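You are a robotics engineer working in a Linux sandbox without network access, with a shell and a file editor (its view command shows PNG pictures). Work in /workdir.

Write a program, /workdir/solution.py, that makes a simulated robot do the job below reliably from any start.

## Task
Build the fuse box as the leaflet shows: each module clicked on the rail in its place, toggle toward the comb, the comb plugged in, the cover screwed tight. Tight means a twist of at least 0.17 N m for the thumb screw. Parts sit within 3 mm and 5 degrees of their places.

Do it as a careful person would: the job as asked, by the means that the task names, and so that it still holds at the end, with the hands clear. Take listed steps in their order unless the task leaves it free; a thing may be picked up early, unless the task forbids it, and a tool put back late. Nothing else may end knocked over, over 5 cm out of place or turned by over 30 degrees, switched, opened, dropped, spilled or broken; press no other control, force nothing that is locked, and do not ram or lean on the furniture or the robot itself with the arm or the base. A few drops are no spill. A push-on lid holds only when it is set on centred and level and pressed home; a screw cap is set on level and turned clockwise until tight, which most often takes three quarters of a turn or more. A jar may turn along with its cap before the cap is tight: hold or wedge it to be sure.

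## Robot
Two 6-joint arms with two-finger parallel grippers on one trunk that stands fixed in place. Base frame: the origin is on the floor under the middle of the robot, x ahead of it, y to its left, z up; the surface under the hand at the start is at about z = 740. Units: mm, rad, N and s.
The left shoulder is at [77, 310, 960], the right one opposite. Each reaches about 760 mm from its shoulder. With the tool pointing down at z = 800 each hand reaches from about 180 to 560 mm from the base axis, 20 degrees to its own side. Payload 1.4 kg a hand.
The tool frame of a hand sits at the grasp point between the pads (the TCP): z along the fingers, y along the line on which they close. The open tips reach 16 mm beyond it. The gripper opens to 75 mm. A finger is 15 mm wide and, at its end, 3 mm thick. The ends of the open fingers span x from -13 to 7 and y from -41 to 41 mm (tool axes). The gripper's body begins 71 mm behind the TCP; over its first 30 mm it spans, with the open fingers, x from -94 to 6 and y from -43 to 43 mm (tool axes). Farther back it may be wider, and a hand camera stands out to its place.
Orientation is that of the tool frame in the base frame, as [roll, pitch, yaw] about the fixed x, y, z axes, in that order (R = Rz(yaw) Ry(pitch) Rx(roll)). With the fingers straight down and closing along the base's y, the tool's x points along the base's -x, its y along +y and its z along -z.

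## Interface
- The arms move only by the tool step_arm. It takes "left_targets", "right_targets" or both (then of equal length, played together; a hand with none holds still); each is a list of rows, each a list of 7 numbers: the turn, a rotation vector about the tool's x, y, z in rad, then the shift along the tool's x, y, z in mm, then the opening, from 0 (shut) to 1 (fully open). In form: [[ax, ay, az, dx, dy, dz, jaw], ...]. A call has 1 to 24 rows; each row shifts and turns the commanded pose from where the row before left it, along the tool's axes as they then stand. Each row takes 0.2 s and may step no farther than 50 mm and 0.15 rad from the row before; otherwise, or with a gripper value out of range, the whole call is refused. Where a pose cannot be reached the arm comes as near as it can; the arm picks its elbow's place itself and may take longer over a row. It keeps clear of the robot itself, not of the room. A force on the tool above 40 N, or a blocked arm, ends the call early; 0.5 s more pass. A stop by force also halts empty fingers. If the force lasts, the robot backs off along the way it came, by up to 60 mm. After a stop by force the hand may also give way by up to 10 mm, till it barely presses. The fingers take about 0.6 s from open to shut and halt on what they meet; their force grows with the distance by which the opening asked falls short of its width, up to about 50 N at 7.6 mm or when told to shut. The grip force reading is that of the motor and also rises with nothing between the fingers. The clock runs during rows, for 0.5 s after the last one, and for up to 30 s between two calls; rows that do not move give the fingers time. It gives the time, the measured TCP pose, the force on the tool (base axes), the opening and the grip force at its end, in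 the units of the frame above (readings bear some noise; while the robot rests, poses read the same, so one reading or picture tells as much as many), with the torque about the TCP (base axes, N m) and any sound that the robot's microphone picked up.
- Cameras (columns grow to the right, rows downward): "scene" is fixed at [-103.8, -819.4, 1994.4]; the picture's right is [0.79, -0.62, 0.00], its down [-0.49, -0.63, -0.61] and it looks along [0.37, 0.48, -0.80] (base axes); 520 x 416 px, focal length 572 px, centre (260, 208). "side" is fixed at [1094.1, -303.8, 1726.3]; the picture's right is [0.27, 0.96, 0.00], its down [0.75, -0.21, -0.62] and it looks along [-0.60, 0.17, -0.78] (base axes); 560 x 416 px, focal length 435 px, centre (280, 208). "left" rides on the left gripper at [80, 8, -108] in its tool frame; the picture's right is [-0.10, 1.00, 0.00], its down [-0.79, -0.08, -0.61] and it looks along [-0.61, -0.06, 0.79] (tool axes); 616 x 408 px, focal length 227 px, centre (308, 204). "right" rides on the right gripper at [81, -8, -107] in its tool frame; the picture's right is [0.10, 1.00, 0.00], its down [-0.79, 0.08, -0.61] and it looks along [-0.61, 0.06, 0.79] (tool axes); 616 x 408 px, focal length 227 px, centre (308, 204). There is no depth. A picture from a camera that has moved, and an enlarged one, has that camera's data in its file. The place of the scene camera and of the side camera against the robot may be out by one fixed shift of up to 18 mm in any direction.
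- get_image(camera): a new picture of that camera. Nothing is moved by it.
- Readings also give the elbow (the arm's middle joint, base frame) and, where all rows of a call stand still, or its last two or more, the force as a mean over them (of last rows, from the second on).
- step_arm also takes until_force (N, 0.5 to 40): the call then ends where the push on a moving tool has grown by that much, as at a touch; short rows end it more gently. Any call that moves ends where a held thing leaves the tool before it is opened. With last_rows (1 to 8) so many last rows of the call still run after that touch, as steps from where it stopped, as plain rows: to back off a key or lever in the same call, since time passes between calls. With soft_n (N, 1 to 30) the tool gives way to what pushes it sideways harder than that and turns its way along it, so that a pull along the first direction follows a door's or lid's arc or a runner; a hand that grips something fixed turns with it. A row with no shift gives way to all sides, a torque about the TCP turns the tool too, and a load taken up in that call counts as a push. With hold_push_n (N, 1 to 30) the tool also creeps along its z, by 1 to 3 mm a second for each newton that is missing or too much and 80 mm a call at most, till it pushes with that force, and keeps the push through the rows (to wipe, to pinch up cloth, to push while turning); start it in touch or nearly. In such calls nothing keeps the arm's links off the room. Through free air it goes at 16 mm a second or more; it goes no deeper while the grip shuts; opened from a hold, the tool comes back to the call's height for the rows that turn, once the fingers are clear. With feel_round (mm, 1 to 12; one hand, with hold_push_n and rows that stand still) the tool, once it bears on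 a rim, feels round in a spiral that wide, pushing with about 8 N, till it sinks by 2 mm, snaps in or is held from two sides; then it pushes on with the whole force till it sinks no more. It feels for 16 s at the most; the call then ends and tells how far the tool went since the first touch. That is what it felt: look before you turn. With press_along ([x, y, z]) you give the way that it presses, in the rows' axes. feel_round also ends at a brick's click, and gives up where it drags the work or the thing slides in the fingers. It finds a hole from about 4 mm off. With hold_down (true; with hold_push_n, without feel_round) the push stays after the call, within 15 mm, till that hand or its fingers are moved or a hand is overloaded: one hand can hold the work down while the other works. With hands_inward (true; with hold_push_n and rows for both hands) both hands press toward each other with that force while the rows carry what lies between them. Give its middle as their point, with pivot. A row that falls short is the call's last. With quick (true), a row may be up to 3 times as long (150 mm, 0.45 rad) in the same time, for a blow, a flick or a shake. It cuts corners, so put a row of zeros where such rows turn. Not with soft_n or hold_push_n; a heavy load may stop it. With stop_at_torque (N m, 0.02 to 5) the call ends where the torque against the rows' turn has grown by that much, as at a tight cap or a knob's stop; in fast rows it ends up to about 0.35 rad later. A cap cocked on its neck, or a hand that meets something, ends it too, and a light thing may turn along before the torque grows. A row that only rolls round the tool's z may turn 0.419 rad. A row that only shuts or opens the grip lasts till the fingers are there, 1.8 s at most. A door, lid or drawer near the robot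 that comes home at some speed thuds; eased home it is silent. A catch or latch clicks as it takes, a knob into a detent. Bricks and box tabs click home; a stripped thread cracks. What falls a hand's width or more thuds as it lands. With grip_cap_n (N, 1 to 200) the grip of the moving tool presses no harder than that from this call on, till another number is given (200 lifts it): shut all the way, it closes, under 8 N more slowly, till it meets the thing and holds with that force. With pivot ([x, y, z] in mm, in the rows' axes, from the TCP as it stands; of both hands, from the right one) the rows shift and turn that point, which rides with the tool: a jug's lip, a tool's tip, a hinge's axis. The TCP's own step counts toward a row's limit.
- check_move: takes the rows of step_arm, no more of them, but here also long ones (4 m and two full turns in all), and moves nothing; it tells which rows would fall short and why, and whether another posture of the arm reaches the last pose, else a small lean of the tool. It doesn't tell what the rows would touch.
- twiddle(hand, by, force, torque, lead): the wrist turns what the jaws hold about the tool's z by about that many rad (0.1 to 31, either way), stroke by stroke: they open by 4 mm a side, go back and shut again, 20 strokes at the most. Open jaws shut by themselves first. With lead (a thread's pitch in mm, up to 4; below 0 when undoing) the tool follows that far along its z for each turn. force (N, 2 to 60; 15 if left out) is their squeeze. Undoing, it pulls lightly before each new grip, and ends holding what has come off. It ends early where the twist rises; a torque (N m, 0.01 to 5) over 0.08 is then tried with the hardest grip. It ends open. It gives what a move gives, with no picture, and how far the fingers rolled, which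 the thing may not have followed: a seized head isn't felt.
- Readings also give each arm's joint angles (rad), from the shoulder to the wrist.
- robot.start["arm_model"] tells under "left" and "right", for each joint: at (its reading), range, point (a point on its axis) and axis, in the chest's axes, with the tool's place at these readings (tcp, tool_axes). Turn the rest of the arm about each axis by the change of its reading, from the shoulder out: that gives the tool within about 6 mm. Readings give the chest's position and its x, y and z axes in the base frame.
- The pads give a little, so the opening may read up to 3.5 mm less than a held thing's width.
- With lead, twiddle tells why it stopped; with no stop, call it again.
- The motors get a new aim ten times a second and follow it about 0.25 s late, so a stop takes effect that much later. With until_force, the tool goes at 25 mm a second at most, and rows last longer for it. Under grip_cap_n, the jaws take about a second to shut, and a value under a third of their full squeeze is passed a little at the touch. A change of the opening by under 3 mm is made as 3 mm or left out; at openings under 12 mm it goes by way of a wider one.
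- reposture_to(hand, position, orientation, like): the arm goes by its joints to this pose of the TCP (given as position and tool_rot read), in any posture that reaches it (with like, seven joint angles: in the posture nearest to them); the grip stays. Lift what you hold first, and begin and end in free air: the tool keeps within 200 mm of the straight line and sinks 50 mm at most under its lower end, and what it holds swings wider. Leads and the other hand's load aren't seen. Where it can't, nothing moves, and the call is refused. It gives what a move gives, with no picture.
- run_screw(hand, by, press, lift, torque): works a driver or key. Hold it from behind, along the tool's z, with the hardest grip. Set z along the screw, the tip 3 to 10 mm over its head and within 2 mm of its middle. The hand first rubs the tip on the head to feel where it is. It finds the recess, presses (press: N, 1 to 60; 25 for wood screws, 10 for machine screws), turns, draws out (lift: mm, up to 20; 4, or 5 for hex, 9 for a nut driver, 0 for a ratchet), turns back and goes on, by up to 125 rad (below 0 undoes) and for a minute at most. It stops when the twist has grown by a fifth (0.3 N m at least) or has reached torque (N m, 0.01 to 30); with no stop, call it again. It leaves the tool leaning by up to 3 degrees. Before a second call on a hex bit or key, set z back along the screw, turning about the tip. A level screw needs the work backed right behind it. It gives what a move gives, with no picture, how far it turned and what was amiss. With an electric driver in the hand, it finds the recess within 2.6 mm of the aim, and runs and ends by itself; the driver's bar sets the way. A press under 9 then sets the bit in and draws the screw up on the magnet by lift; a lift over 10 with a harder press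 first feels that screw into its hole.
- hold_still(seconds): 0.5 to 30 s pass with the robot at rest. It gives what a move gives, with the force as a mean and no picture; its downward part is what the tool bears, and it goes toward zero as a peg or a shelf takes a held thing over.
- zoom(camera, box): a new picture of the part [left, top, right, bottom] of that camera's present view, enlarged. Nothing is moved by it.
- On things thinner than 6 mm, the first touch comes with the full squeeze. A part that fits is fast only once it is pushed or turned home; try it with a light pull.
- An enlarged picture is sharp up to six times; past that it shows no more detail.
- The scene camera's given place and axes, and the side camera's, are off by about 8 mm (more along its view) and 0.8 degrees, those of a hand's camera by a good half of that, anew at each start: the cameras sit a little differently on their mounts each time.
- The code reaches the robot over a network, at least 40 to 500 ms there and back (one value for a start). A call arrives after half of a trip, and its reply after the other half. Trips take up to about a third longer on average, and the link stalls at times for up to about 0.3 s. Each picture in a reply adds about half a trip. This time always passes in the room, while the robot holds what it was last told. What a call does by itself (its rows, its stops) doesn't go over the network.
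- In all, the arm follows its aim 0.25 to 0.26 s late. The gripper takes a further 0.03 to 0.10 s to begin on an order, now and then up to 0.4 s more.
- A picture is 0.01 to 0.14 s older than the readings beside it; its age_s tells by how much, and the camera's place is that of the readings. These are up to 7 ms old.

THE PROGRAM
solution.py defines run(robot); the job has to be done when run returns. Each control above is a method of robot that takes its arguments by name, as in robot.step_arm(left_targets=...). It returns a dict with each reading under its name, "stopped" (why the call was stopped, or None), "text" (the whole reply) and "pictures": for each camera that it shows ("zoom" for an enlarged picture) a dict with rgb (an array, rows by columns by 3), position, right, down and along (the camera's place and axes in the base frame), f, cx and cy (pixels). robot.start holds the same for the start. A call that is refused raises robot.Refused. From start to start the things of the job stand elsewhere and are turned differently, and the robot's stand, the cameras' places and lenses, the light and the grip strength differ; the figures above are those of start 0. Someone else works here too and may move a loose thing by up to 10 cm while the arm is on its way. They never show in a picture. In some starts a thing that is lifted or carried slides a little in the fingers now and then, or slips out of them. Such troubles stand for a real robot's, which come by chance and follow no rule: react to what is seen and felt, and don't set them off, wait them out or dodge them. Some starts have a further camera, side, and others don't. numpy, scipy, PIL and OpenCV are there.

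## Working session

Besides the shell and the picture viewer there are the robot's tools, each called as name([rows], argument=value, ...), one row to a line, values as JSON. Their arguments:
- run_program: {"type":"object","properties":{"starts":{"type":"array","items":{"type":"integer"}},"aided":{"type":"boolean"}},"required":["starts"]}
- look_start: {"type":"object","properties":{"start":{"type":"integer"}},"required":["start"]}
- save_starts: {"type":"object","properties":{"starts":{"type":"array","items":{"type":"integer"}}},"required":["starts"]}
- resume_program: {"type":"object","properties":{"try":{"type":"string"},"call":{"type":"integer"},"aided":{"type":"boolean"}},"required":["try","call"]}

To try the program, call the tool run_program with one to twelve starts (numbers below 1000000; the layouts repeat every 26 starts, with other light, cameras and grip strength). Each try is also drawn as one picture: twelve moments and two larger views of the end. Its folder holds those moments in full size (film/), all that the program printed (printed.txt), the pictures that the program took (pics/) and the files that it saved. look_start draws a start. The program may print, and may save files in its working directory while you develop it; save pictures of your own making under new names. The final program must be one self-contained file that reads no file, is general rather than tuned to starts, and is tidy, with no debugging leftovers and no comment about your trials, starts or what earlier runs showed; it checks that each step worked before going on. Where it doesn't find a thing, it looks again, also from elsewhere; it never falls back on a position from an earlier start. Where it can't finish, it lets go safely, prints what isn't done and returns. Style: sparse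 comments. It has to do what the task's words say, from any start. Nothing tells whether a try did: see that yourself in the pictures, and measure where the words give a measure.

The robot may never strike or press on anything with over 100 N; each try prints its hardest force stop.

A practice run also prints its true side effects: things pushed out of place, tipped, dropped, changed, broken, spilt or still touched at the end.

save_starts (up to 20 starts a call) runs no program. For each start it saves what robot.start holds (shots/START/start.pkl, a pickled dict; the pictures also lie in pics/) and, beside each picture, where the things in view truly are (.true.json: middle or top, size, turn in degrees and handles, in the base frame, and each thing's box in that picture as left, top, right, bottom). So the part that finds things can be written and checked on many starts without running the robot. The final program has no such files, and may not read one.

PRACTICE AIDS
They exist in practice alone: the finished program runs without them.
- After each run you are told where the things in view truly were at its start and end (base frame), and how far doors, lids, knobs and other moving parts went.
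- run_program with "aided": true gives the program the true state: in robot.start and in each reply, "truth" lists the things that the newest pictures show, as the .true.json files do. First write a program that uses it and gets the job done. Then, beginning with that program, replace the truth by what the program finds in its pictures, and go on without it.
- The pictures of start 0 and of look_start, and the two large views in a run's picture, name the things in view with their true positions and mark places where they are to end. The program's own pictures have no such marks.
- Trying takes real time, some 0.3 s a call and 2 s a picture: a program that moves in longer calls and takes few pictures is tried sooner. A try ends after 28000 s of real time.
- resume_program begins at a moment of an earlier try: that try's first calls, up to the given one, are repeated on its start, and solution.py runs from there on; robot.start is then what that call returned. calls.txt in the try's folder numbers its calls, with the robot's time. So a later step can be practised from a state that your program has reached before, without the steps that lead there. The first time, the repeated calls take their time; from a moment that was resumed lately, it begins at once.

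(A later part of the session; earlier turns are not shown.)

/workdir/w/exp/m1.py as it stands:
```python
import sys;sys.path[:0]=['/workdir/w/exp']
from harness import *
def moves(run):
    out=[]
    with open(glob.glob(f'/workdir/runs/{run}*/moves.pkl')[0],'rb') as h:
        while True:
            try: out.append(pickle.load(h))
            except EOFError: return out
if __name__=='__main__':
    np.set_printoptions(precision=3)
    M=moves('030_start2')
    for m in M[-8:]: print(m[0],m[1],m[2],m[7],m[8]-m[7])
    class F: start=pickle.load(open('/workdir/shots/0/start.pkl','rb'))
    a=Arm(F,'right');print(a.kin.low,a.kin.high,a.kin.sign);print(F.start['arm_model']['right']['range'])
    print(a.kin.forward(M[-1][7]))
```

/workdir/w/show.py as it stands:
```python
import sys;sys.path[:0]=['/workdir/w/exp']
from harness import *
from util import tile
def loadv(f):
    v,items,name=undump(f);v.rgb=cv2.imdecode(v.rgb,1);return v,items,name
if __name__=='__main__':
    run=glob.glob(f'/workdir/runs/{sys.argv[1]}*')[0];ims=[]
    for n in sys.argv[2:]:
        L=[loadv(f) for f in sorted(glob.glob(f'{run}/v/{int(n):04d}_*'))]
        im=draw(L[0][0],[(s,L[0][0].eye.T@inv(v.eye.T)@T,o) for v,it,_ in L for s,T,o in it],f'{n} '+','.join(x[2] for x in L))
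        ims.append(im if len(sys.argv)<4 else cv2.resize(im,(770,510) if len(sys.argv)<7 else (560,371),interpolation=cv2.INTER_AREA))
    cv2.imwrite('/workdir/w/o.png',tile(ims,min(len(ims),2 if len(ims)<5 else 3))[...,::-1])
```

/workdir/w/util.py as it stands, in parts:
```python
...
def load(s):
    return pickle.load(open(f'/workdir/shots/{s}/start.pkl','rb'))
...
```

```bash
cd /workdir; for s in 0 1 2 3 4 5 6 7 9 13; do echo "== $s $(grep '== STATE' runs/042_start$s/log.txt | tail -1)"; grep -h "TROUBLE\|STOP" runs/042_start$s/log.txt | sed 's/TROUBLE Trying again://' | cut -c1-70 | head -8; done; awk -F'[][]' '$2>=770 && $2<=945' runs/042_start2/log.txt | grep -v "feed\|aligned\|around" | cut -c1-170 | tail -50
```

```text
== 0 [1236] == STATE end t 1994.4 cpu 176.25 wall 2951.38
== 1 [1540] == STATE end t 2402.3 cpu 211.44 wall 3359.6
== 2 [1134] == STATE end t 2156.6 cpu 128.77 wall 2565.93
[277] STOP left stopped in row 6 (left hand): the held thing left the 
[278]  the earth leakage module slipped in the fingers.
[693]  something was in the way.
[872]  the fingers missed the comb.
[908]  the fingers missed the comb.
[939]  the fingers missed the comb.
[978]  the fingers missed the comb.
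[1012]  the fingers missed the comb.
== 3 [338] == STATE end t 609.5 cpu 71.44 wall 731.69
[245]  the fingers missed the earth leakage module.
[270]  the fingers missed the earth leakage module.
[282]  found no way to handle the earth leakage module.
[292]  found no way to handle the earth leakage module.
[302]  found no way to handle the earth leakage module.
[312]  found no way to handle the earth leakage module.
[322]  found no way to handle the earth leakage module.
[332]  found no way to handle the earth leakage module.
== 4 [1052] == STATE end t 1837.9 cpu 141.42 wall 2161.64
[817]  the yellow breaker could not be lined up with its place.
[848]  the yellow breaker could not be lined up with its place.
[879]  the yellow breaker could not be lined up with its place.
[900]  something was in the way.
[928]  the yellow breaker could not be lined up with its place.
[965]  the yellow breaker could not be lined up with its place.
[1010]  the yellow breaker could not be lined up with its place.
[1033]  something was in the way.
== 5 [1304] == STATE end t 2092.1 cpu 170.93 wall 2868.7
[1067]  the fingers lost the thumb screw.
[1118]  the fingers lost the thumb screw.
== 6 [1498] == STATE end t 2590.7 cpu 234.58 wall 3562.04
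[265]  found no way to go on with the blue bar.
== 7 [1647] == STATE end t 2642.8 cpu 200.52 wall 3631.3
[166]  found no way to go on with the blue bar.
[209]  found no way to go on with the blue bar.
[257]  found no way to go on with the blue bar.
[312]  found no way to go on with the blue bar.
[359]  found no way to go on with the blue bar.
[757]  something was in the way.
== 9 [2540] == STATE end t 3423.8 cpu 727.63 wall 4487.93
[1133]  the box was not seen under the cover.
[1169]  the box was not seen under the cover.
[1315]  the box was not seen under the cover.
[1338]  the comb does not sit in its place.
[1527]  the comb was not found.
[1691]  the comb was not found.
[1855]  the comb was not found.
[2019]  the comb was not found.
== 13 [2834] == STATE end t 6499.7 cpu 249.77 wall 8463.41
[961]  found no way to go on with the thumb screw.
[1317]  the thumb screw would not get tight.
[1600]  the thumb screw would not get tight.
[1897]  the thumb screw would not get tight.
[2183]  the thumb screw would not get tight.
[2201]  the thumb screw does not stand in its hole.
[2549]  the thumb screw would not get tight.
[2826]  the thumb screw would not get tight.
[777] reversal red breaker -0.91
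[777] chain red breaker ['left 44.8 fit']
[781] held red breaker 0.54 0.58 [0. 0. 0. 0. 0. 0.]
[781] reversal red breaker -0.91
[782] box left 0.49 off [ 2.  -0.2  0.4] [-1.8 -2.5  1.2] surprise 0.7
[783] held red breaker 0.52 0.55 [0. 0. 0. 0. 0. 0.]
[790] box left 0.57 off [ 0.1 -1.4  0.3] [-5.4 -0.  -2.5] surprise 0.5
[791] held red breaker 0.5 0.54 [0. 0. 0. 0. 0. 0.]
[800] box left 0.52 off [-0.9  0.3  0.2] [-0.8  2.5 -0.8] surprise 0.5
[801] held red breaker 0.47 0.51 [0. 0. 0. 0. 0. 0.]
[806] box left 0.51 off [-0.2 -0.5  0.1] [-4.7 -0.2  0.1] surprise 0.4
[807] held red breaker 0.45 0.49 [0. 0. 0. 0. 0. 0.]
[813] box left 0.51 off [-0.6 -0.9  0. ] [-4.4  1.3  0.1] surprise 0.5
[814] held red breaker 0.42 0.45 [0. 0. 0. 0. 0. 0.]
[815]   dip [0. 0. 0.] [ 0.3  0.1  8.2  0.4  0.1 -0.4] [-2.9  3.1  1.5]
[821]   press 8 [-0.7  0.3 -1.7  0.   0.   0. ] [ 0.1 -1.2 12.5]
[822] heard: snap
[822]   press 13 [-1.3 -0.4 -3.5 -0.   0.2  0. ] [-1.   0.8 17.6]
[829] box left 0.54 off [-1.  -0.3 -0.5] [-1.8  1.6 -3.2] surprise 0.5
[830] inspect red breaker 0.55 [-0.1 -0.3  0.4 -0.5 -0.   0.1]
[830] == STATE red breaker t 1389.5 cpu 104.92 wall 1724.16
[830] chain comb ['right 11.8 air', 'left 6.6 fit']
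[835] track comb 0.4 [-1.6 -2.3  0.5] z 740.8
[837] track comb 0.34 [-0.4 -0.2  0.7] z 741.3
[842] at grasp [ 0.9 -0.5  0.7  0.  -0.1 -0.1]
[843] closed comb 11.0 of 11.8
[846] held comb 0.41 0.49 [-0.1 -0.1  0.1  0.5  1.8 -0.2]
[846] chain comb ['right 11.8 air', 'left 6.6 fit']
[849] held comb 0.48 0.52 [-0.3  0.1 -0.2 -0.1  0.6  0.1]
[854] offered 0.45 0.37 [ 4.5  0.8 -6.4 -0.3  1.3  0.9]
[857] offered 0.42 0.42 [-0.7  0.5  0.7 -1.4  0.7  0.1]
[870] closed comb 0.0 of 6.6
[872] TROUBLE Trying again: the fingers missed the comb.
[872] == STATE trouble t 1481.6 cpu 108.27 wall 1815.12
[881] box left 0.46 off [ 2.3  0.5 -0.5] [-4.8  7.5  3.6] surprise 1.3
[881] chain comb ['right 11.8 air', 'left 6.6 fit']
[886] held comb 0.44 0.48 [0. 0. 0. 0. 0. 0.]
[891] offered 0.56 0.28 [ 3.4  1.4 -8.3 -0.4  2.1  1.1]
[894] offered 0.59 0.36 [-0.4  0.2  1.1 -1.7  0.1 -0.5]
[906] closed comb 0.0 of 6.6
[908] TROUBLE Trying again: the fingers missed the comb.
[908] == STATE trouble t 1571.7 cpu 111.25 wall 1914.35
[917] box left 0.47 off [ 1.9  0.1 -0.2] [-4.5  7.9  2.9] surprise 1.2
[917] chain comb ['right 11.8 air', 'left 6.6 fit']
[922] held comb 0.42 0.48 [-1.4  0.1  0.4 -0.2  1.9  0. ]
[927] offered 0.41 0.38 [ 3.2  2.7 -7.9 -1.7  3.7  0.2]
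[930] offered 0.37 0.29 [-0.2 -0.3  0.1 -1.1 -0.5 -0.5]
[937] closed comb 0.0 of 6.6
[939] TROUBLE Trying again: the fingers missed the comb.
[939] == STATE trouble t 1657.9 cpu 114.31 wall 2011.11
```

```bash
cd /workdir; ls runs/042_start2/v | awk '$1>="0845" && $1<="0900"' | tr '\n' ' '; python3 w/show.py 042_start2 856 857 893 894; cat w/exp/m2.py
```

```text
0846_held.pkl 0849_held.pkl 0853_offered.pkl 0854_offered.pkl 0856_offered.pkl 0857_offered.pkl 0881_box.pkl 0886_held.pkl 0890_offered.pkl 0891_offered.pkl 0893_offered.pkl 0894_offered.pkl from m1 import *
np.set_printoptions(precision=3)
class F: start=pickle.load(open('/workdir/shots/0/start.pkl','rb'))
A={n:Arm(F,n) for n in('left','right')}
a,b=int(sys.argv[2]),int(sys.argv[3])
for m in moves(sys.argv[1]):
    if a<=m[0]<=b:
        T=A[m[1]].kin.forward(m[7]);print(m[0],m[1][0],m[2],m[7],((m[8]-m[7])*1000).round(),T[:3,3].round(1),'tilt',round(tilt_of(T)),m[10].round(),m[11] or '')
```

View /workdir/w/o.png

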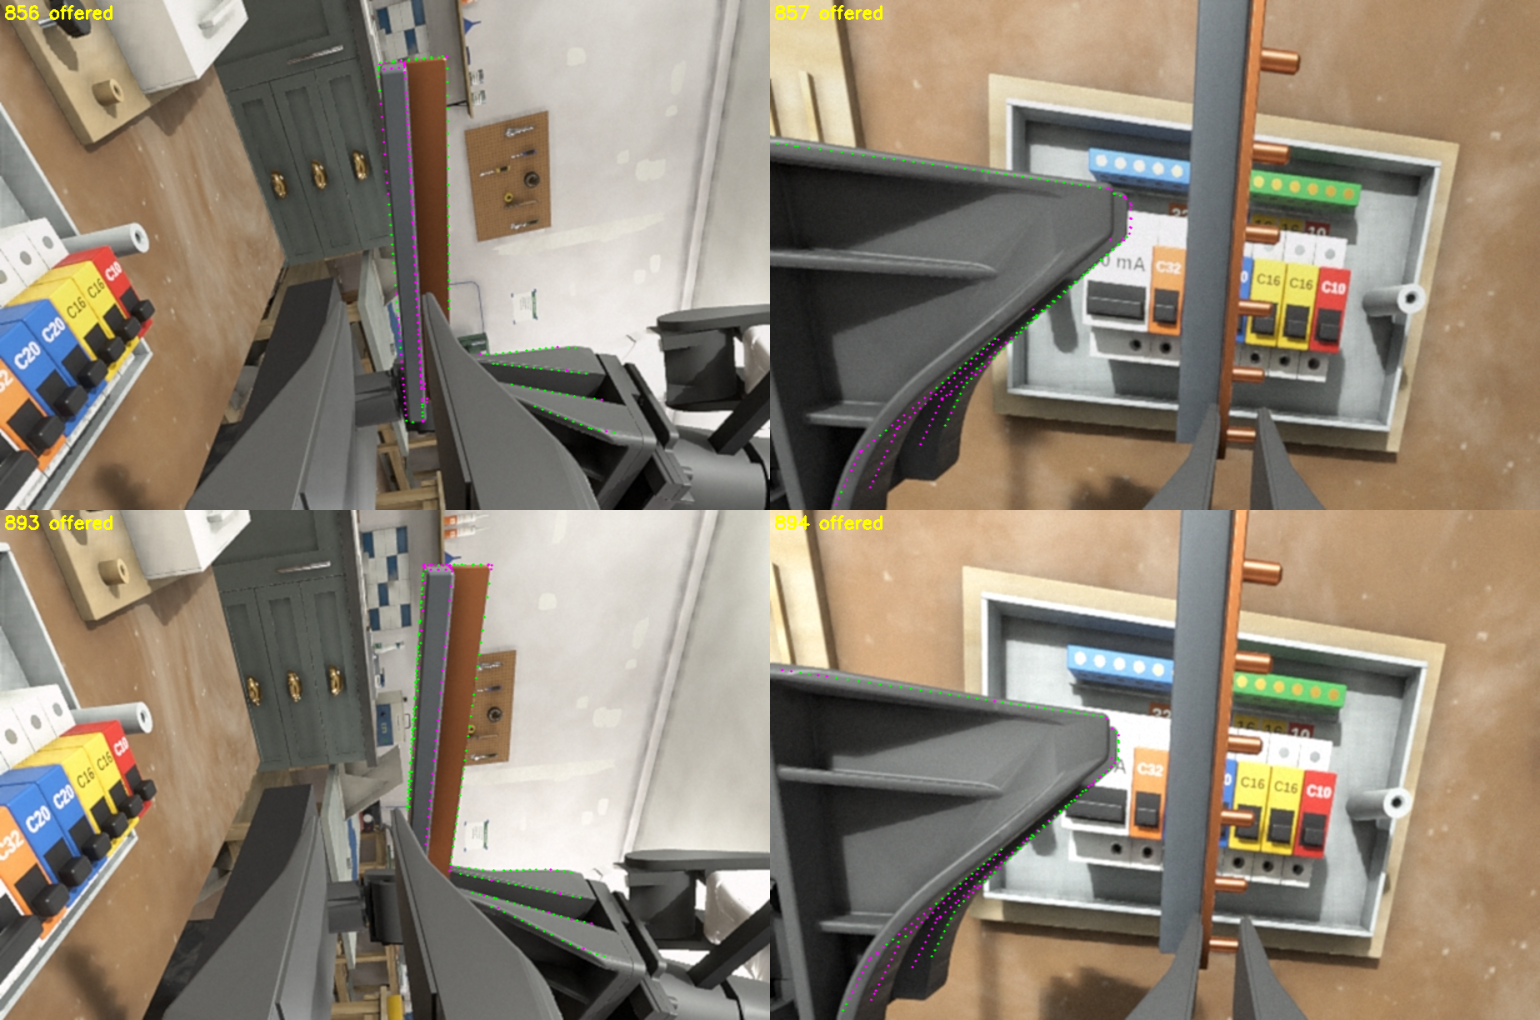

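```bash
cd /workdir/w/exp; python3 m2.py 042_start2 847 872 | cut -c1-170; python3 m2.py 042_start2 894 907 | cut -c1-170; ls /workdir/runs/042_start2/film
```

```text
848 r follow [ 1.181  0.125  0.168 -0.51  -0.375  1.974] [  7. -27.  11.  12. -26.  12.] [ 290.7    3.1 1003.5] tilt 25 [2. 8. 2.] 
851 l follow [-0.196  0.292  1.197 -3.088 -1.389 -1.677] [ -7.   9.   9.  -5. -16. -29.] [346.   84.8 982.1] tilt 90 [2. 1. 4.] 
855 l follow [-0.333  0.347  1.15  -3.089 -1.243 -1.65 ] [ -9.  13. -13. -14.  19.  11.] [350.1  48.1 975.2] tilt 90 [-4.  4.  5.] 
858 l follow [-0.355  0.392  1.155 -3.088 -1.211 -1.587] [ -5.  19.  10. -14.  10.  20.] [349.1  43.7 955.8] tilt 89 [2. 1. 4.] 
859 l trim [-0.346  0.39   1.155 -3.09  -1.22  -1.581] [  7.  -8.  -3. -12. -13.  13.] [349.8  45.7 956.6] tilt 90 [-1. -1. -2.] 
860 l trim [-0.346  0.39   1.154 -3.089 -1.218 -1.583] [  8.  -9.  -2. -14.  -1.  -3.] [350.4  45.7 956.8] tilt 89 [ 1. -1. -3.] 
861 l trim [-0.347  0.389  1.154 -3.089 -1.218 -1.583] [  2.  -9.  -4. -14.   0.  -5.] [350.1  45.4 956.8] tilt 89 [ 0. -0. -3.] 
862 l trim [-0.347  0.389  1.153 -3.089 -1.218 -1.583] [  1. -10.  -3. -14.   0.  -4.] [350.2  45.4 957. ] tilt 90 [ 0. -0. -3.] 
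863 l trim [-0.347  0.389  1.154 -3.089 -1.218 -1.583] [  1.  -9.  -3. -14.   0.  -5.] [350.2  45.3 957.1] tilt 90 [ 1. -1. -3.] 
864 l follow [-0.38   0.395  1.139 -3.091 -1.187 -1.583] [ -7.  19. -13. -12.  12.  -4.] [350.1  35.9 959. ] tilt 90 [-4.  4.  4.] 
865 l follow [-0.41   0.394  1.131 -3.093 -1.156 -1.604] [ -5.  -6. -16. -10.   7.  -8.] [349.3  28.  962.7] tilt 90 [-2.  2. -4.] 
866 l follow [-0.433  0.393  1.118 -3.093 -1.129 -1.593] [ -7.  -5. -19. -10.   4.  12.] [350.   21.2 965.6] tilt 90 [-1.  4. -2.] 
867 l trim [-0.433  0.393  1.118 -3.093 -1.129 -1.597] [ -9.  -9.  -4. -10.  -2. -20.] [349.7  21.1 965.8] tilt 90 [ 1.  2. -3.] 
868 l trim [-0.434  0.394  1.119 -3.095 -1.13  -1.597] [-11. -10.  -5.  -8.  -2.  -3.] [349.3  21.  965.7] tilt 90 [ 1.  2. -3.] 
869 l trim [-0.434  0.394  1.119 -3.095 -1.131 -1.597] [-13. -10.  -3.  -8.  -3.  -3.] [349.1  20.9 965.6] tilt 90 [ 0.  2. -2.] 
870 l grip [-0.44   0.394  1.119 -3.095 -1.129 -1.597] [ -7. -10.  -3.  -8.  -5.  -3.] [348.   19.3 965.7] tilt 90 [ 1.  2. -2.] 
871 l grip [-0.44   0.394  1.118 -3.094 -1.129 -1.597] [ -7. -10.  -3.  -8.  -5.  -3.] [348.   19.2 965.7] tilt 90 [ 1.  1. -2.] 
872 l follow [-0.277  0.33   1.19  -3.079 -1.286 -1.619] [  9.  -9.  10. -24. -19.  -5.] [347.3  65.2 968. ] tilt 90 [ 4. -3. -5.] 
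895 l follow [-0.351  0.467  1.153 -3.101 -1.221 -1.52 ] [ -6.  14. -15.  -1.   8.  14.] [347.6  44.6 930.3] tilt 88 [-4.  3.  4.] 
896 l trim [-0.338  0.466  1.153 -3.102 -1.232 -1.521] [  9.  -5.  -3.  -0. -16.  -1.] [348.9  47.6 930.7] tilt 88 [-1. -1.  1.] 
897 l trim [-0.339  0.464  1.153 -3.1   -1.232 -1.524] [ 1. -3. -3. -3. -4. -0.] [348.7  47.5 931. ] tilt 88 [-1. -1. -3.] 
898 l trim [-0.339  0.464  1.153 -3.1   -1.232 -1.524] [ 1. -5. -3. -3. -4. -2.] [348.7  47.4 931.1] tilt 88 [-0. -1. -4.] 
899 l trim [-0.34   0.464  1.154 -3.099 -1.232 -1.524] [ 2. -5. -3. -3. -4. -2.] [348.5  47.2 930.9] tilt 88 [ 1. -1. -5.] 
900 l trim [-0.34   0.464  1.154 -3.099 -1.232 -1.524] [ 1. -5. -3. -3. -3. -2.] [348.5  47.3 931. ] tilt 88 [ 1. -1. -5.] 
901 l follow [-0.368  0.465  1.148 -3.102 -1.208 -1.516] [ -7.  -6. -16.  -1.  10.  12.] [346.6  39.8 931.6] tilt 88 [-2.  1. -0.] 
902 l follow [-0.388  0.464  1.139 -3.102 -1.187 -1.522] [ -8.  -5. -14.  -1.  12. -21.] [347.   34.  934.2] tilt 88 [-2.  3. -1.] 
903 l follow [-0.414  0.462  1.129 -3.101 -1.157 -1.538] [ -3.  -9. -14.  -1.   5. -15.] [347.6  27.  937.2] tilt 89 [-2.  2. -3.] 
904 l follow [-0.427  0.45   1.117 -3.101 -1.147 -1.546] [ -8. -21. -14.  -2.  14. -20.] [348.5  22.  944.9] tilt 89 [-1.  3. -5.] 
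905 l trim [-0.426  0.45   1.118 -3.096 -1.149 -1.551] [ -1.  -4.  -3.  23.  -1. -19.] [348.4  22.6 943.7] tilt 89 [ 1.  1. -2.] 
906 l grip [-0.425  0.451  1.118 -3.085 -1.149 -1.558] [ -1.  -4.  -2.  12.  -0. -12.] [348.3  22.7 942. ] tilt 89 [ 0. -0. -2.] 
907 l grip [-0.427  0.451  1.118 -3.085 -1.149 -1.559] [  1.  -5.  -2.  12.  -0. -11.] [348.   22.2 942. ] tilt 89 [0. 0. 0.] 
00_0s.png
01_57s.png
02_108s.png
03_226s.png
04_357s.png
05_550s.png
06_755s.png
07_1033s.png
08_1272s.png
09_1572s.png
10_1838s.png
11_2157s.png
```

```bash
cd /workdir; sed -n '/^class Kinematics/,$p' w/src/a_geom.py
```

```text
class Kinematics:
    """Closed-form model of one arm. Angles are counted from the posture with
    the upper arm upright, the forearm ahead and the tool pointing down."""

    REST = np.array([0, 0, 1, 1, 1, 0]) * math.pi / 2
    AXES = np.array([Z, Y, Y, Y, X, Z])
    DOWN = np.diag([-1.0, 1.0, -1.0])
    REAL = [0, 1, 3, 4, 5, 6]

    def __init__(self, model, chest):
        T = np.eye(4)
        points, axes = [], []
        for k, j in enumerate(self.REAL):
            axis, point = unit(model["axis"][j]), np.array(model["point"][j])
            points.append(apply(T, point) + chest)
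            axes.append(T[:3, :3] @ axis)
            T = T @ turn(axis * (self.REST[k] - model["at"][j]), point)
        self.points = np.array(points)
        self.sign = np.sign(np.sum(np.array(axes) * self.AXES, axis=1))
        self.tcp = apply(T, model["tcp"]) + chest
        ends = (np.array(model["range"])[self.REAL] - self.REST[:, None]) * self.sign[:, None]
        self.low, self.high = ends.min(axis=1), ends.max(axis=1)
        p = self.points
        self.wrist = np.array([p[5, 0], p[5, 1], p[4, 2]])
        self.upper = p[2, 2] - p[1, 2]
        self.fore = math.hypot(p[3, 0] - p[2, 0], p[3, 2] - p[2, 2])
        self.bend = math.atan2(p[3, 0] - p[2, 0], p[3, 2] - p[2, 2])
        self.low[2] = max(self.low[2], 0.36 - self.bend)

    def angles(self, readings):
        return (np.array(readings)[self.REAL] - self.REST) * self.sign

    def readings(self, q):
        return np.insert(q * self.sign + self.REST, 2, 0.0).tolist()

    def chain(self, q):
        """Joint places, joint axes and the tool pose."""
        R, p = np.eye(3), np.zeros(3)
        points, axes = np.empty((6, 3)), np.empty((6, 3))
        for k in range(6):
            points[k], axes[k] = R @ self.points[k] + p, R @ self.AXES[k]
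            R = R @ rot(self.AXES[k] * q[k])
            p = points[k] - R @ self.points[k]
        return points, axes, pose(R @ self.tcp + p, R @ self.DOWN)

    def forward(self, q):
        return self.chain(q)[2]

    def jacobian(self, q):
        points, axes, T = self.chain(q)
        return np.vstack([np.cross(axes, T[:3, 3] - points).T, axes.T])

    def clamp(self, q):
        return np.clip(q, self.low + 0.004, self.high - 0.004)

    def inverse(self, T, offset=0.0):
        """Joint angles for tool poses (one or many), and how far they are inside the arm's limits."""
        R = T[..., :3, :3] * self.DOWN.diagonal()
        base = self.points[0]
        x, y, z = np.moveaxis(T[..., :3, 3] + R @ (self.wrist - self.tcp) - base * [1, 1, 0], -1, 0)
        yaw = np.arctan2(y, x)
        c, s = np.cos(yaw), np.sin(yaw)
        across = c[..., None] * R[..., 1, :] - s[..., None] * R[..., 0, :]
        lean = np.arcsin(np.clip(-across[..., 2], -1, 1))
        pitch = np.arctan2(c * R[..., 0, 2] + s * R[..., 1, 2], R[..., 2, 2])
        roll = np.arctan2(across[..., 0], across[..., 1])
        drop = self.points[3, 2] - self.wrist[2]
        r = np.hypot(x, y) + drop * np.sin(pitch) - (self.points[1, 0] - base[0])
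        h = z + drop * np.cos(pitch) - self.points[1, 2]
        d = np.hypot(r, h)
        elbow = np.arccos(np.clip((d * d - self.upper ** 2 - self.fore ** 2) / (2 * self.upper * self.fore), -1, 1))
        shoulder = np.arctan2(r, h) - np.arctan2(self.fore * np.sin(elbow), self.upper + self.fore * np.cos(elbow))
        hand = wrap(pitch - shoulder - elbow + self.bend + 1.5) - 1.5
        q = np.stack([yaw, shoulder, elbow - self.bend, hand, lean, roll], axis=-1)
        inside = np.minimum(q - offset - self.low, self.high - q + offset).min(axis=-1)
        return q, np.minimum(inside, (self.upper + self.fore - d) / 120)

    def reach(self, T, offset=0.0, point=(0, 0, 0)):
        """Joint angles for a tool pose; just out of reach, the tool leans about a point until the arm gets there."""
        out, about = unit((T[:3, 3] - self.points[0]) * [1, 1, 0]), apply(T, point)
        tries = np.array([T] + [turn(np.cross(out, Z) * deg * DEG, about) @ T for deg in np.arange(0.5, 30, 0.5)])
        q, inside = self.inverse(tries, offset)
        k = np.argmax(np.minimum(inside, 0.028))
        return np.clip(q[k] - offset, self.low, self.high) + offset
```

```bash
cd /workdir; awk -F'[][]' '$2>=225 && $2<=284' runs/042_start3/log.txt | cut -c1-150; echo; awk -F'[][]' '$2>=785 && $2<=850' runs/042_start4/log.txt | grep -v reversal| cut -c1-150
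```

```text
[226] box left 0.59 off [ 0.5 -0.4 -0.2] [-1.6  2.1 -1.4] surprise 0.4
[227] inspect green bar 0.65 [0.4 0.  0.9 0.4 0.2 0.2]
[227] == STATE green bar t 382.7 cpu 49.91 wall 546.79
[227] chain earth leakage module ['left 50.0 air', 'right 35.4 stand', 'right 44.8 fit']
[231] around breaker board 0.42 92 0.03 [-2.5  0.  -0.1]
[231] reversal earth leakage module 0.09
[231] track earth leakage module 0.49 [-0.6 -2.5 -1.4] z 738.2
[233] track earth leakage module 0.46 [ 0.2 -0.1  0.7] z 739.0
[242] at grasp [ 1.4  0.2 -1.  -0.2 -0.2 -0.3]
[243] closed earth leakage module 0.0 of 50.0
[245] TROUBLE Trying again: the fingers missed the earth leakage module.
[245] == STATE trouble t 418.7 cpu 52.06 wall 575.61
[252] box left 0.5 off [-0.4  0.2  0.5] [-2.1  5.5  3.4] surprise 0.5
[252] chain earth leakage module ['left 50.0 air', 'right 35.4 stand', 'right 44.8 fit']
[256] around breaker board 0.43 71 0.34 [0.3 0.  0. ]
[256] reversal earth leakage module 0.06
[256] track earth leakage module 0.49 [23.4  8.9 -1. ] z 738.8
[256] chain earth leakage module ['left 50.0 stand', 'right 44.8 stand', 'right 44.8 fit']
[259] track earth leakage module 0.46 [-0.7 -0.  -0. ] z 740.0
[261] track earth leakage module 0.4 [ 0.3 -0.2  0.3] z 740.3
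[267] at grasp [ 0.3  0.3 -0.9  0.8 -0.1 -0.2]
[268] closed earth leakage module 0.0 of 50.0
[270] TROUBLE Trying again: the fingers missed the earth leakage module.
[270] == STATE trouble t 465.4 cpu 55.27 wall 615.53
[277] box left 0.48 off [-0.5 -0.   0.3] [-2.7  5.2  0.6] surprise 0.4
[277] chain earth leakage module ['left 50.0 stand', 'right 44.8 stand', 'right 44.8 fit']
[280] track earth leakage module 0.5 [29.3 -6.4  0.2] z 740.4
[280] chain earth leakage module None
[282] track earth leakage module 0.5 [ 0.3  1.2 -1.2] z 739.0
[282] chain earth leakage module None
[282] chain earth leakage module None
[282] TROUBLE Trying again: found no way to handle the earth leakage module.
[282] == STATE trouble t 491.0 cpu 58.63 wall 639.01

[785] closed yellow breaker 44.5 of 44.8
[788] held yellow breaker 0.3 0.4 [-0.6 -0.4  0.1  0.2 -0.1 -0.5]
[788] chain yellow breaker ['left 44.8 fit']
[792] held yellow breaker 0.5 0.53 [0. 0. 0. 0. 0. 0.]
[793] box left 0.53 off [-1.   2.  -0.1] [8.9 6.7 1.4] surprise 0.8
[794] held yellow breaker 0.48 0.52 [0. 0. 0. 0. 0. 0.]
[803] box left 0.52 off [-0.5  1.9  0.8] [11.4  3.4 -0.1] surprise 1.0
[804] held yellow breaker 0.48 0.51 [0. 0. 0. 0. 0. 0.]
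[804] aligned 83 [ 2.4 -3.5 -2.5 -0.9 -0.7 -0.1]
[809] box left 0.52 off [-0.1  0.7  1.8] [12.5  1.1 -2.1] surprise 1.4
[810] held yellow breaker 0.51 0.54 [0. 0. 0. 0. 0. 0.]
[810] aligned 83 [ 5.7 -7.5  0.4 -1.7 -1.3 -0.1]
[814] box left 0.52 off [-1.5 -0.7  1.2] [1.6 6.1 0.2] surprise 1.0
[815] held yellow breaker 0.47 0.51 [0. 0. 0. 0. 0. 0.]
[815] aligned 83 [ 13.2 -17.5  -0.2  -3.3  -2.3  -0. ]
[816] box left 0.51 off [-1.4 -0.4  0.8] [2.  6.8 1.1] surprise 0.9
[817] held yellow breaker 0.51 0.54 [0. 0. 0. 0. 0. 0.]
[817] aligned 83 [ 13.2 -17.6  -0.   -3.3  -2.4  -0. ]
[817] TROUBLE Trying again: the yellow breaker could not be lined up with its place.
[817] == STATE trouble t 1346.2 cpu 113.65 wall 1611.85
[826] box right 0.46 off [3.8 0.7 1.9] [ 1.3  4.2 -1.7] surprise 1.4
[826] chain yellow breaker ['left 44.8 fit']
[832] held yellow breaker 0.48 0.51 [0. 0. 0. 0. 0. 0.]
[833] box left 0.52 off [0.  1.4 0.5] [6.6 2.3 0.5] surprise 0.6
[834] held yellow breaker 0.46 0.5 [0. 0. 0. 0. 0. 0.]
[841] box left 0.52 off [-0.7  0.3  0.6] [ 5.7  3.6 -0.4] surprise 0.7
[842] held yellow breaker 0.49 0.53 [0. 0. 0. 0. 0. 0.]
[842] aligned 83 [ 13.8 -16.2   1.8  -3.4  -2.4   0.3]
[843] box left 0.52 off [-0.6  0.2  0.5] [ 4.4  3.1 -0.3] surprise 0.5
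[844] held yellow breaker 0.5 0.54 [0. 0. 0. 0. 0. 0.]
[844] aligned 83 [ 13.9 -16.1   1.7  -3.3  -2.4   0.3]
[845] box left 0.5 off [-0.5  0.1  0.5] [ 4.7  2.9 -0.9] surprise 0.6
[846] held yellow breaker 0.51 0.54 [0. 0. 0. 0. 0. 0.]
[846] aligned 83 [ 14.  -15.9   1.6  -3.3  -2.4   0.3]
[847] box left 0.52 off [-0.4  0.1  0.5] [ 4.4  3.1 -0.9] surprise 0.6
[848] held yellow breaker 0.51 0.54 [0. 0. 0. 0. 0. 0.]
[848] aligned 83 [ 14.  -15.8   1.5  -3.3  -2.3   0.3]
[848] TROUBLE Trying again: the yellow breaker could not be lined up with its place.
[848] == STATE trouble t 1406.1 cpu 117.99 wall 1687.28
```

```bash
cd /workdir; python3 w/show.py 042_start3 231 233 259 261; cd w/exp;  python3 m2.py 042_start3 230 244 | cut -c1-150; python3 m2.py 042_start4 795 815 | cut -c1-150; python3 - <<'E'
from m1 import *
class F: start=pickle.load(open('/workdir/shots/0/start.pkl','rb'))
k=Arm(F,'left').kin;np.set_printoptions(precision=3);print(k.low,k.high,k.points,k.tcp,k.upper,k.fore,k.bend)
E
```

```text
232 l follow [ 0.105  1.129 -0.621 -1.072  0.262  1.644] [ 10.  30. -25. -15.  10. -15.] [692.7 367.4 800.3] tilt 35 [-14.  -2.   2.] 
234 l trim [ 0.105  1.135 -0.622 -1.088  0.272  1.644] [  3.  29.  -1. -25.  11.  -1.] [694.7 369.5 798.4] tilt 36 [-8. -0.  2.] 
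235 l trim [ 0.104  1.134 -0.623 -1.091  0.272  1.644] [  3.  -2.  -0. -27.  -2.   0.] [696.  369.3 800. ] tilt 36 [-10.  -2.   1.] 
236 l follow [ 0.106  1.17  -0.665 -1.084  0.261  1.641] [ 13.  35. -32.  21. -14. -16.] [700.2 369.  793. ] tilt 36 [-17.  -2.   2.] 
237 l follow [ 0.117  1.21  -0.716 -1.07   0.254  1.632] [  9.  41. -47.  30. -13. -12.] [703.2 375.  785.2] tilt 36 [-17.  -2.   3.] 
238 l trim [ 0.117  1.209 -0.716 -1.084  0.246  1.632] [  3.   3. -10. -14. -10.  -0.] [706.3 374.2 787.7] tilt 36 [1. 0. 0.] 
239 l trim [ 0.118  1.208 -0.712 -1.084  0.25   1.632] [  3.   2. -13.  31.  17.  -0.] [705.3 375.  786.6] tilt 36 [10.  1. -1.] 
240 l follow [ 0.118  1.263 -0.796 -1.039  0.264  1.632] [ 11.  42. -42.  29.   9.  -2.] [708.1 378.1 777.8] tilt 36 [-18.  -2.   2.] 
241 l trim [ 0.118  1.261 -0.796 -1.036  0.262  1.637] [  4.   5. -11.   3.   2.  18.] [708.  377.9 778.6] tilt 36 [ 2. -2. -1.] 
242 l trim [ 0.118  1.262 -0.798 -1.035  0.262  1.636] [  4.   3. -10. -21.   1.   3.] [708.1 377.9 778.5] tilt 36 [-13.  -2.  -1.] 
243 l grip [ 0.119  1.258 -0.81  -1.047  0.263  1.638] [ 4.  8.  2. -9. -0.  1.] [714.5 379.3 788. ] tilt 37 [-7. -1.  1.] 
244 l grip [ 0.118  1.257 -0.81  -1.018  0.26   1.637] [  5.   8.   2. -38.   3.   2.] [708.9 377.5 784.4] tilt 36 [-3. -1.  2.] 
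795 l follow [-1.     0.887 -0.943 -0.166 -0.038 -0.67 ] [ -1.  20. -20.  97.   3.  13.] [339.8 -96.7 957.3] tilt 13 [-10.  13.  -8.] 
796 l follow [-0.999  0.914 -0.944 -0.166 -0.037 -0.671] [ 1. 14. -4. 50.  1.  3.] [340.2 -96.5 945.2] tilt 11 [-2.  4. -1.] 
797 l follow [-0.999  0.925 -0.876 -0.154 -0.041 -0.67 ] [  1.   6. -23.  43.  -7.   3.] [331.  -83.5 923.1] tilt 6 [ 3. -6.  1.] 
798 l follow [-0.998  0.921 -0.871 -0.157 -0.04  -0.672] [  1.  30. -62.  69.   1.   5.] [331.6 -83.  923.5] tilt 6 [-7. 12. -6.] 
799 l trim [-0.997  0.927 -0.887 -0.152 -0.04  -0.672] [  0. -14.   3.  40.   4.   2.] [332.9 -84.3 924.9] tilt 7 [ 5. -9.  1.] 
800 l trim [-0.998  0.929 -0.88  -0.159 -0.04  -0.672] [  1.  22. -20.  56.   4.   2.] [332.9 -84.5 922.3] tilt 7 [-6. 10. -4.] 
801 l trim [-0.997  0.932 -0.882 -0.152 -0.04  -0.672] [  0. -10. -11.  46.   4.   1.] [332.5 -83.3 921.5] tilt 6 [ 6. -9.  1.] 
802 l trim [-0.997  0.928 -0.877 -0.157 -0.039 -0.672] [  1.  -3. -19.  52.   3.   2.] [332.7 -83.5 921.9] tilt 6 [-6.  7. -6.] 
805 l trim [-0.996  0.929 -0.9   -0.153 -0.039 -0.671] [  0. -39.  11.  44.   3.   1.] [335.2 -86.  927.2] tilt 7 [  8. -12.   0.] 
806 l trim [-0.996  0.929 -0.89  -0.157 -0.04  -0.672] [  1.  29. -23.  63.   4.   3.] [334.6 -85.5 924.8] tilt 7 [-4.  2. -2.] 
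807 l trim [-0.996  0.94  -0.89  -0.163 -0.04  -0.672] [  1.  18. -13.  63.   4.   1.] [334.9 -86.2 919.6] tilt 7 [-9. 14. -7.] 
808 l trim [-0.995  0.935 -0.906 -0.154 -0.039 -0.672] [  0. -42.   2.  54.   2.   2.] [336.  -86.7 926. ] tilt 7 [  8. -11.   0.] 
811 l trim [-0.995  0.938 -0.912 -0.164 -0.046 -0.672] [ 1. 21. -7. 70. -6.  2.] [336.8 -90.5 926. ] tilt 8 [-6.  8. -3.] 
812 l trim [-0.995  0.949 -0.926 -0.171 -0.04  -0.671] [ 1. 14.  1. 81. 16.  1.] [339.8 -93.2 924.4] tilt 9 [-11.  14.  -7.] 
813 l trim [-0.996  0.955 -0.941 -0.17  -0.039 -0.672] [  2. -18.   2.  90.   4.   2.] [340.9 -95.5 925.5] tilt 9 [-6.  8. -7.] 
[-3.019 -1.536 -0.971 -3.107 -1.536 -2.059] [ 2.583  2.059  1.484 -0.035  1.536  2.059] [[  59.9    300.2    919.   ]
 [  79.957  300.193  959.9  ]
 [  79.87   300.179 1223.866]
 [ 324.96   300.166 1283.854]
 [ 364.42   300.232 1209.909]
 [ 324.91   300.21  1174.552]] [ 280.909  300.177 1043.544] 263.9657595615935 252.32477054122995 1.330756012397273
```

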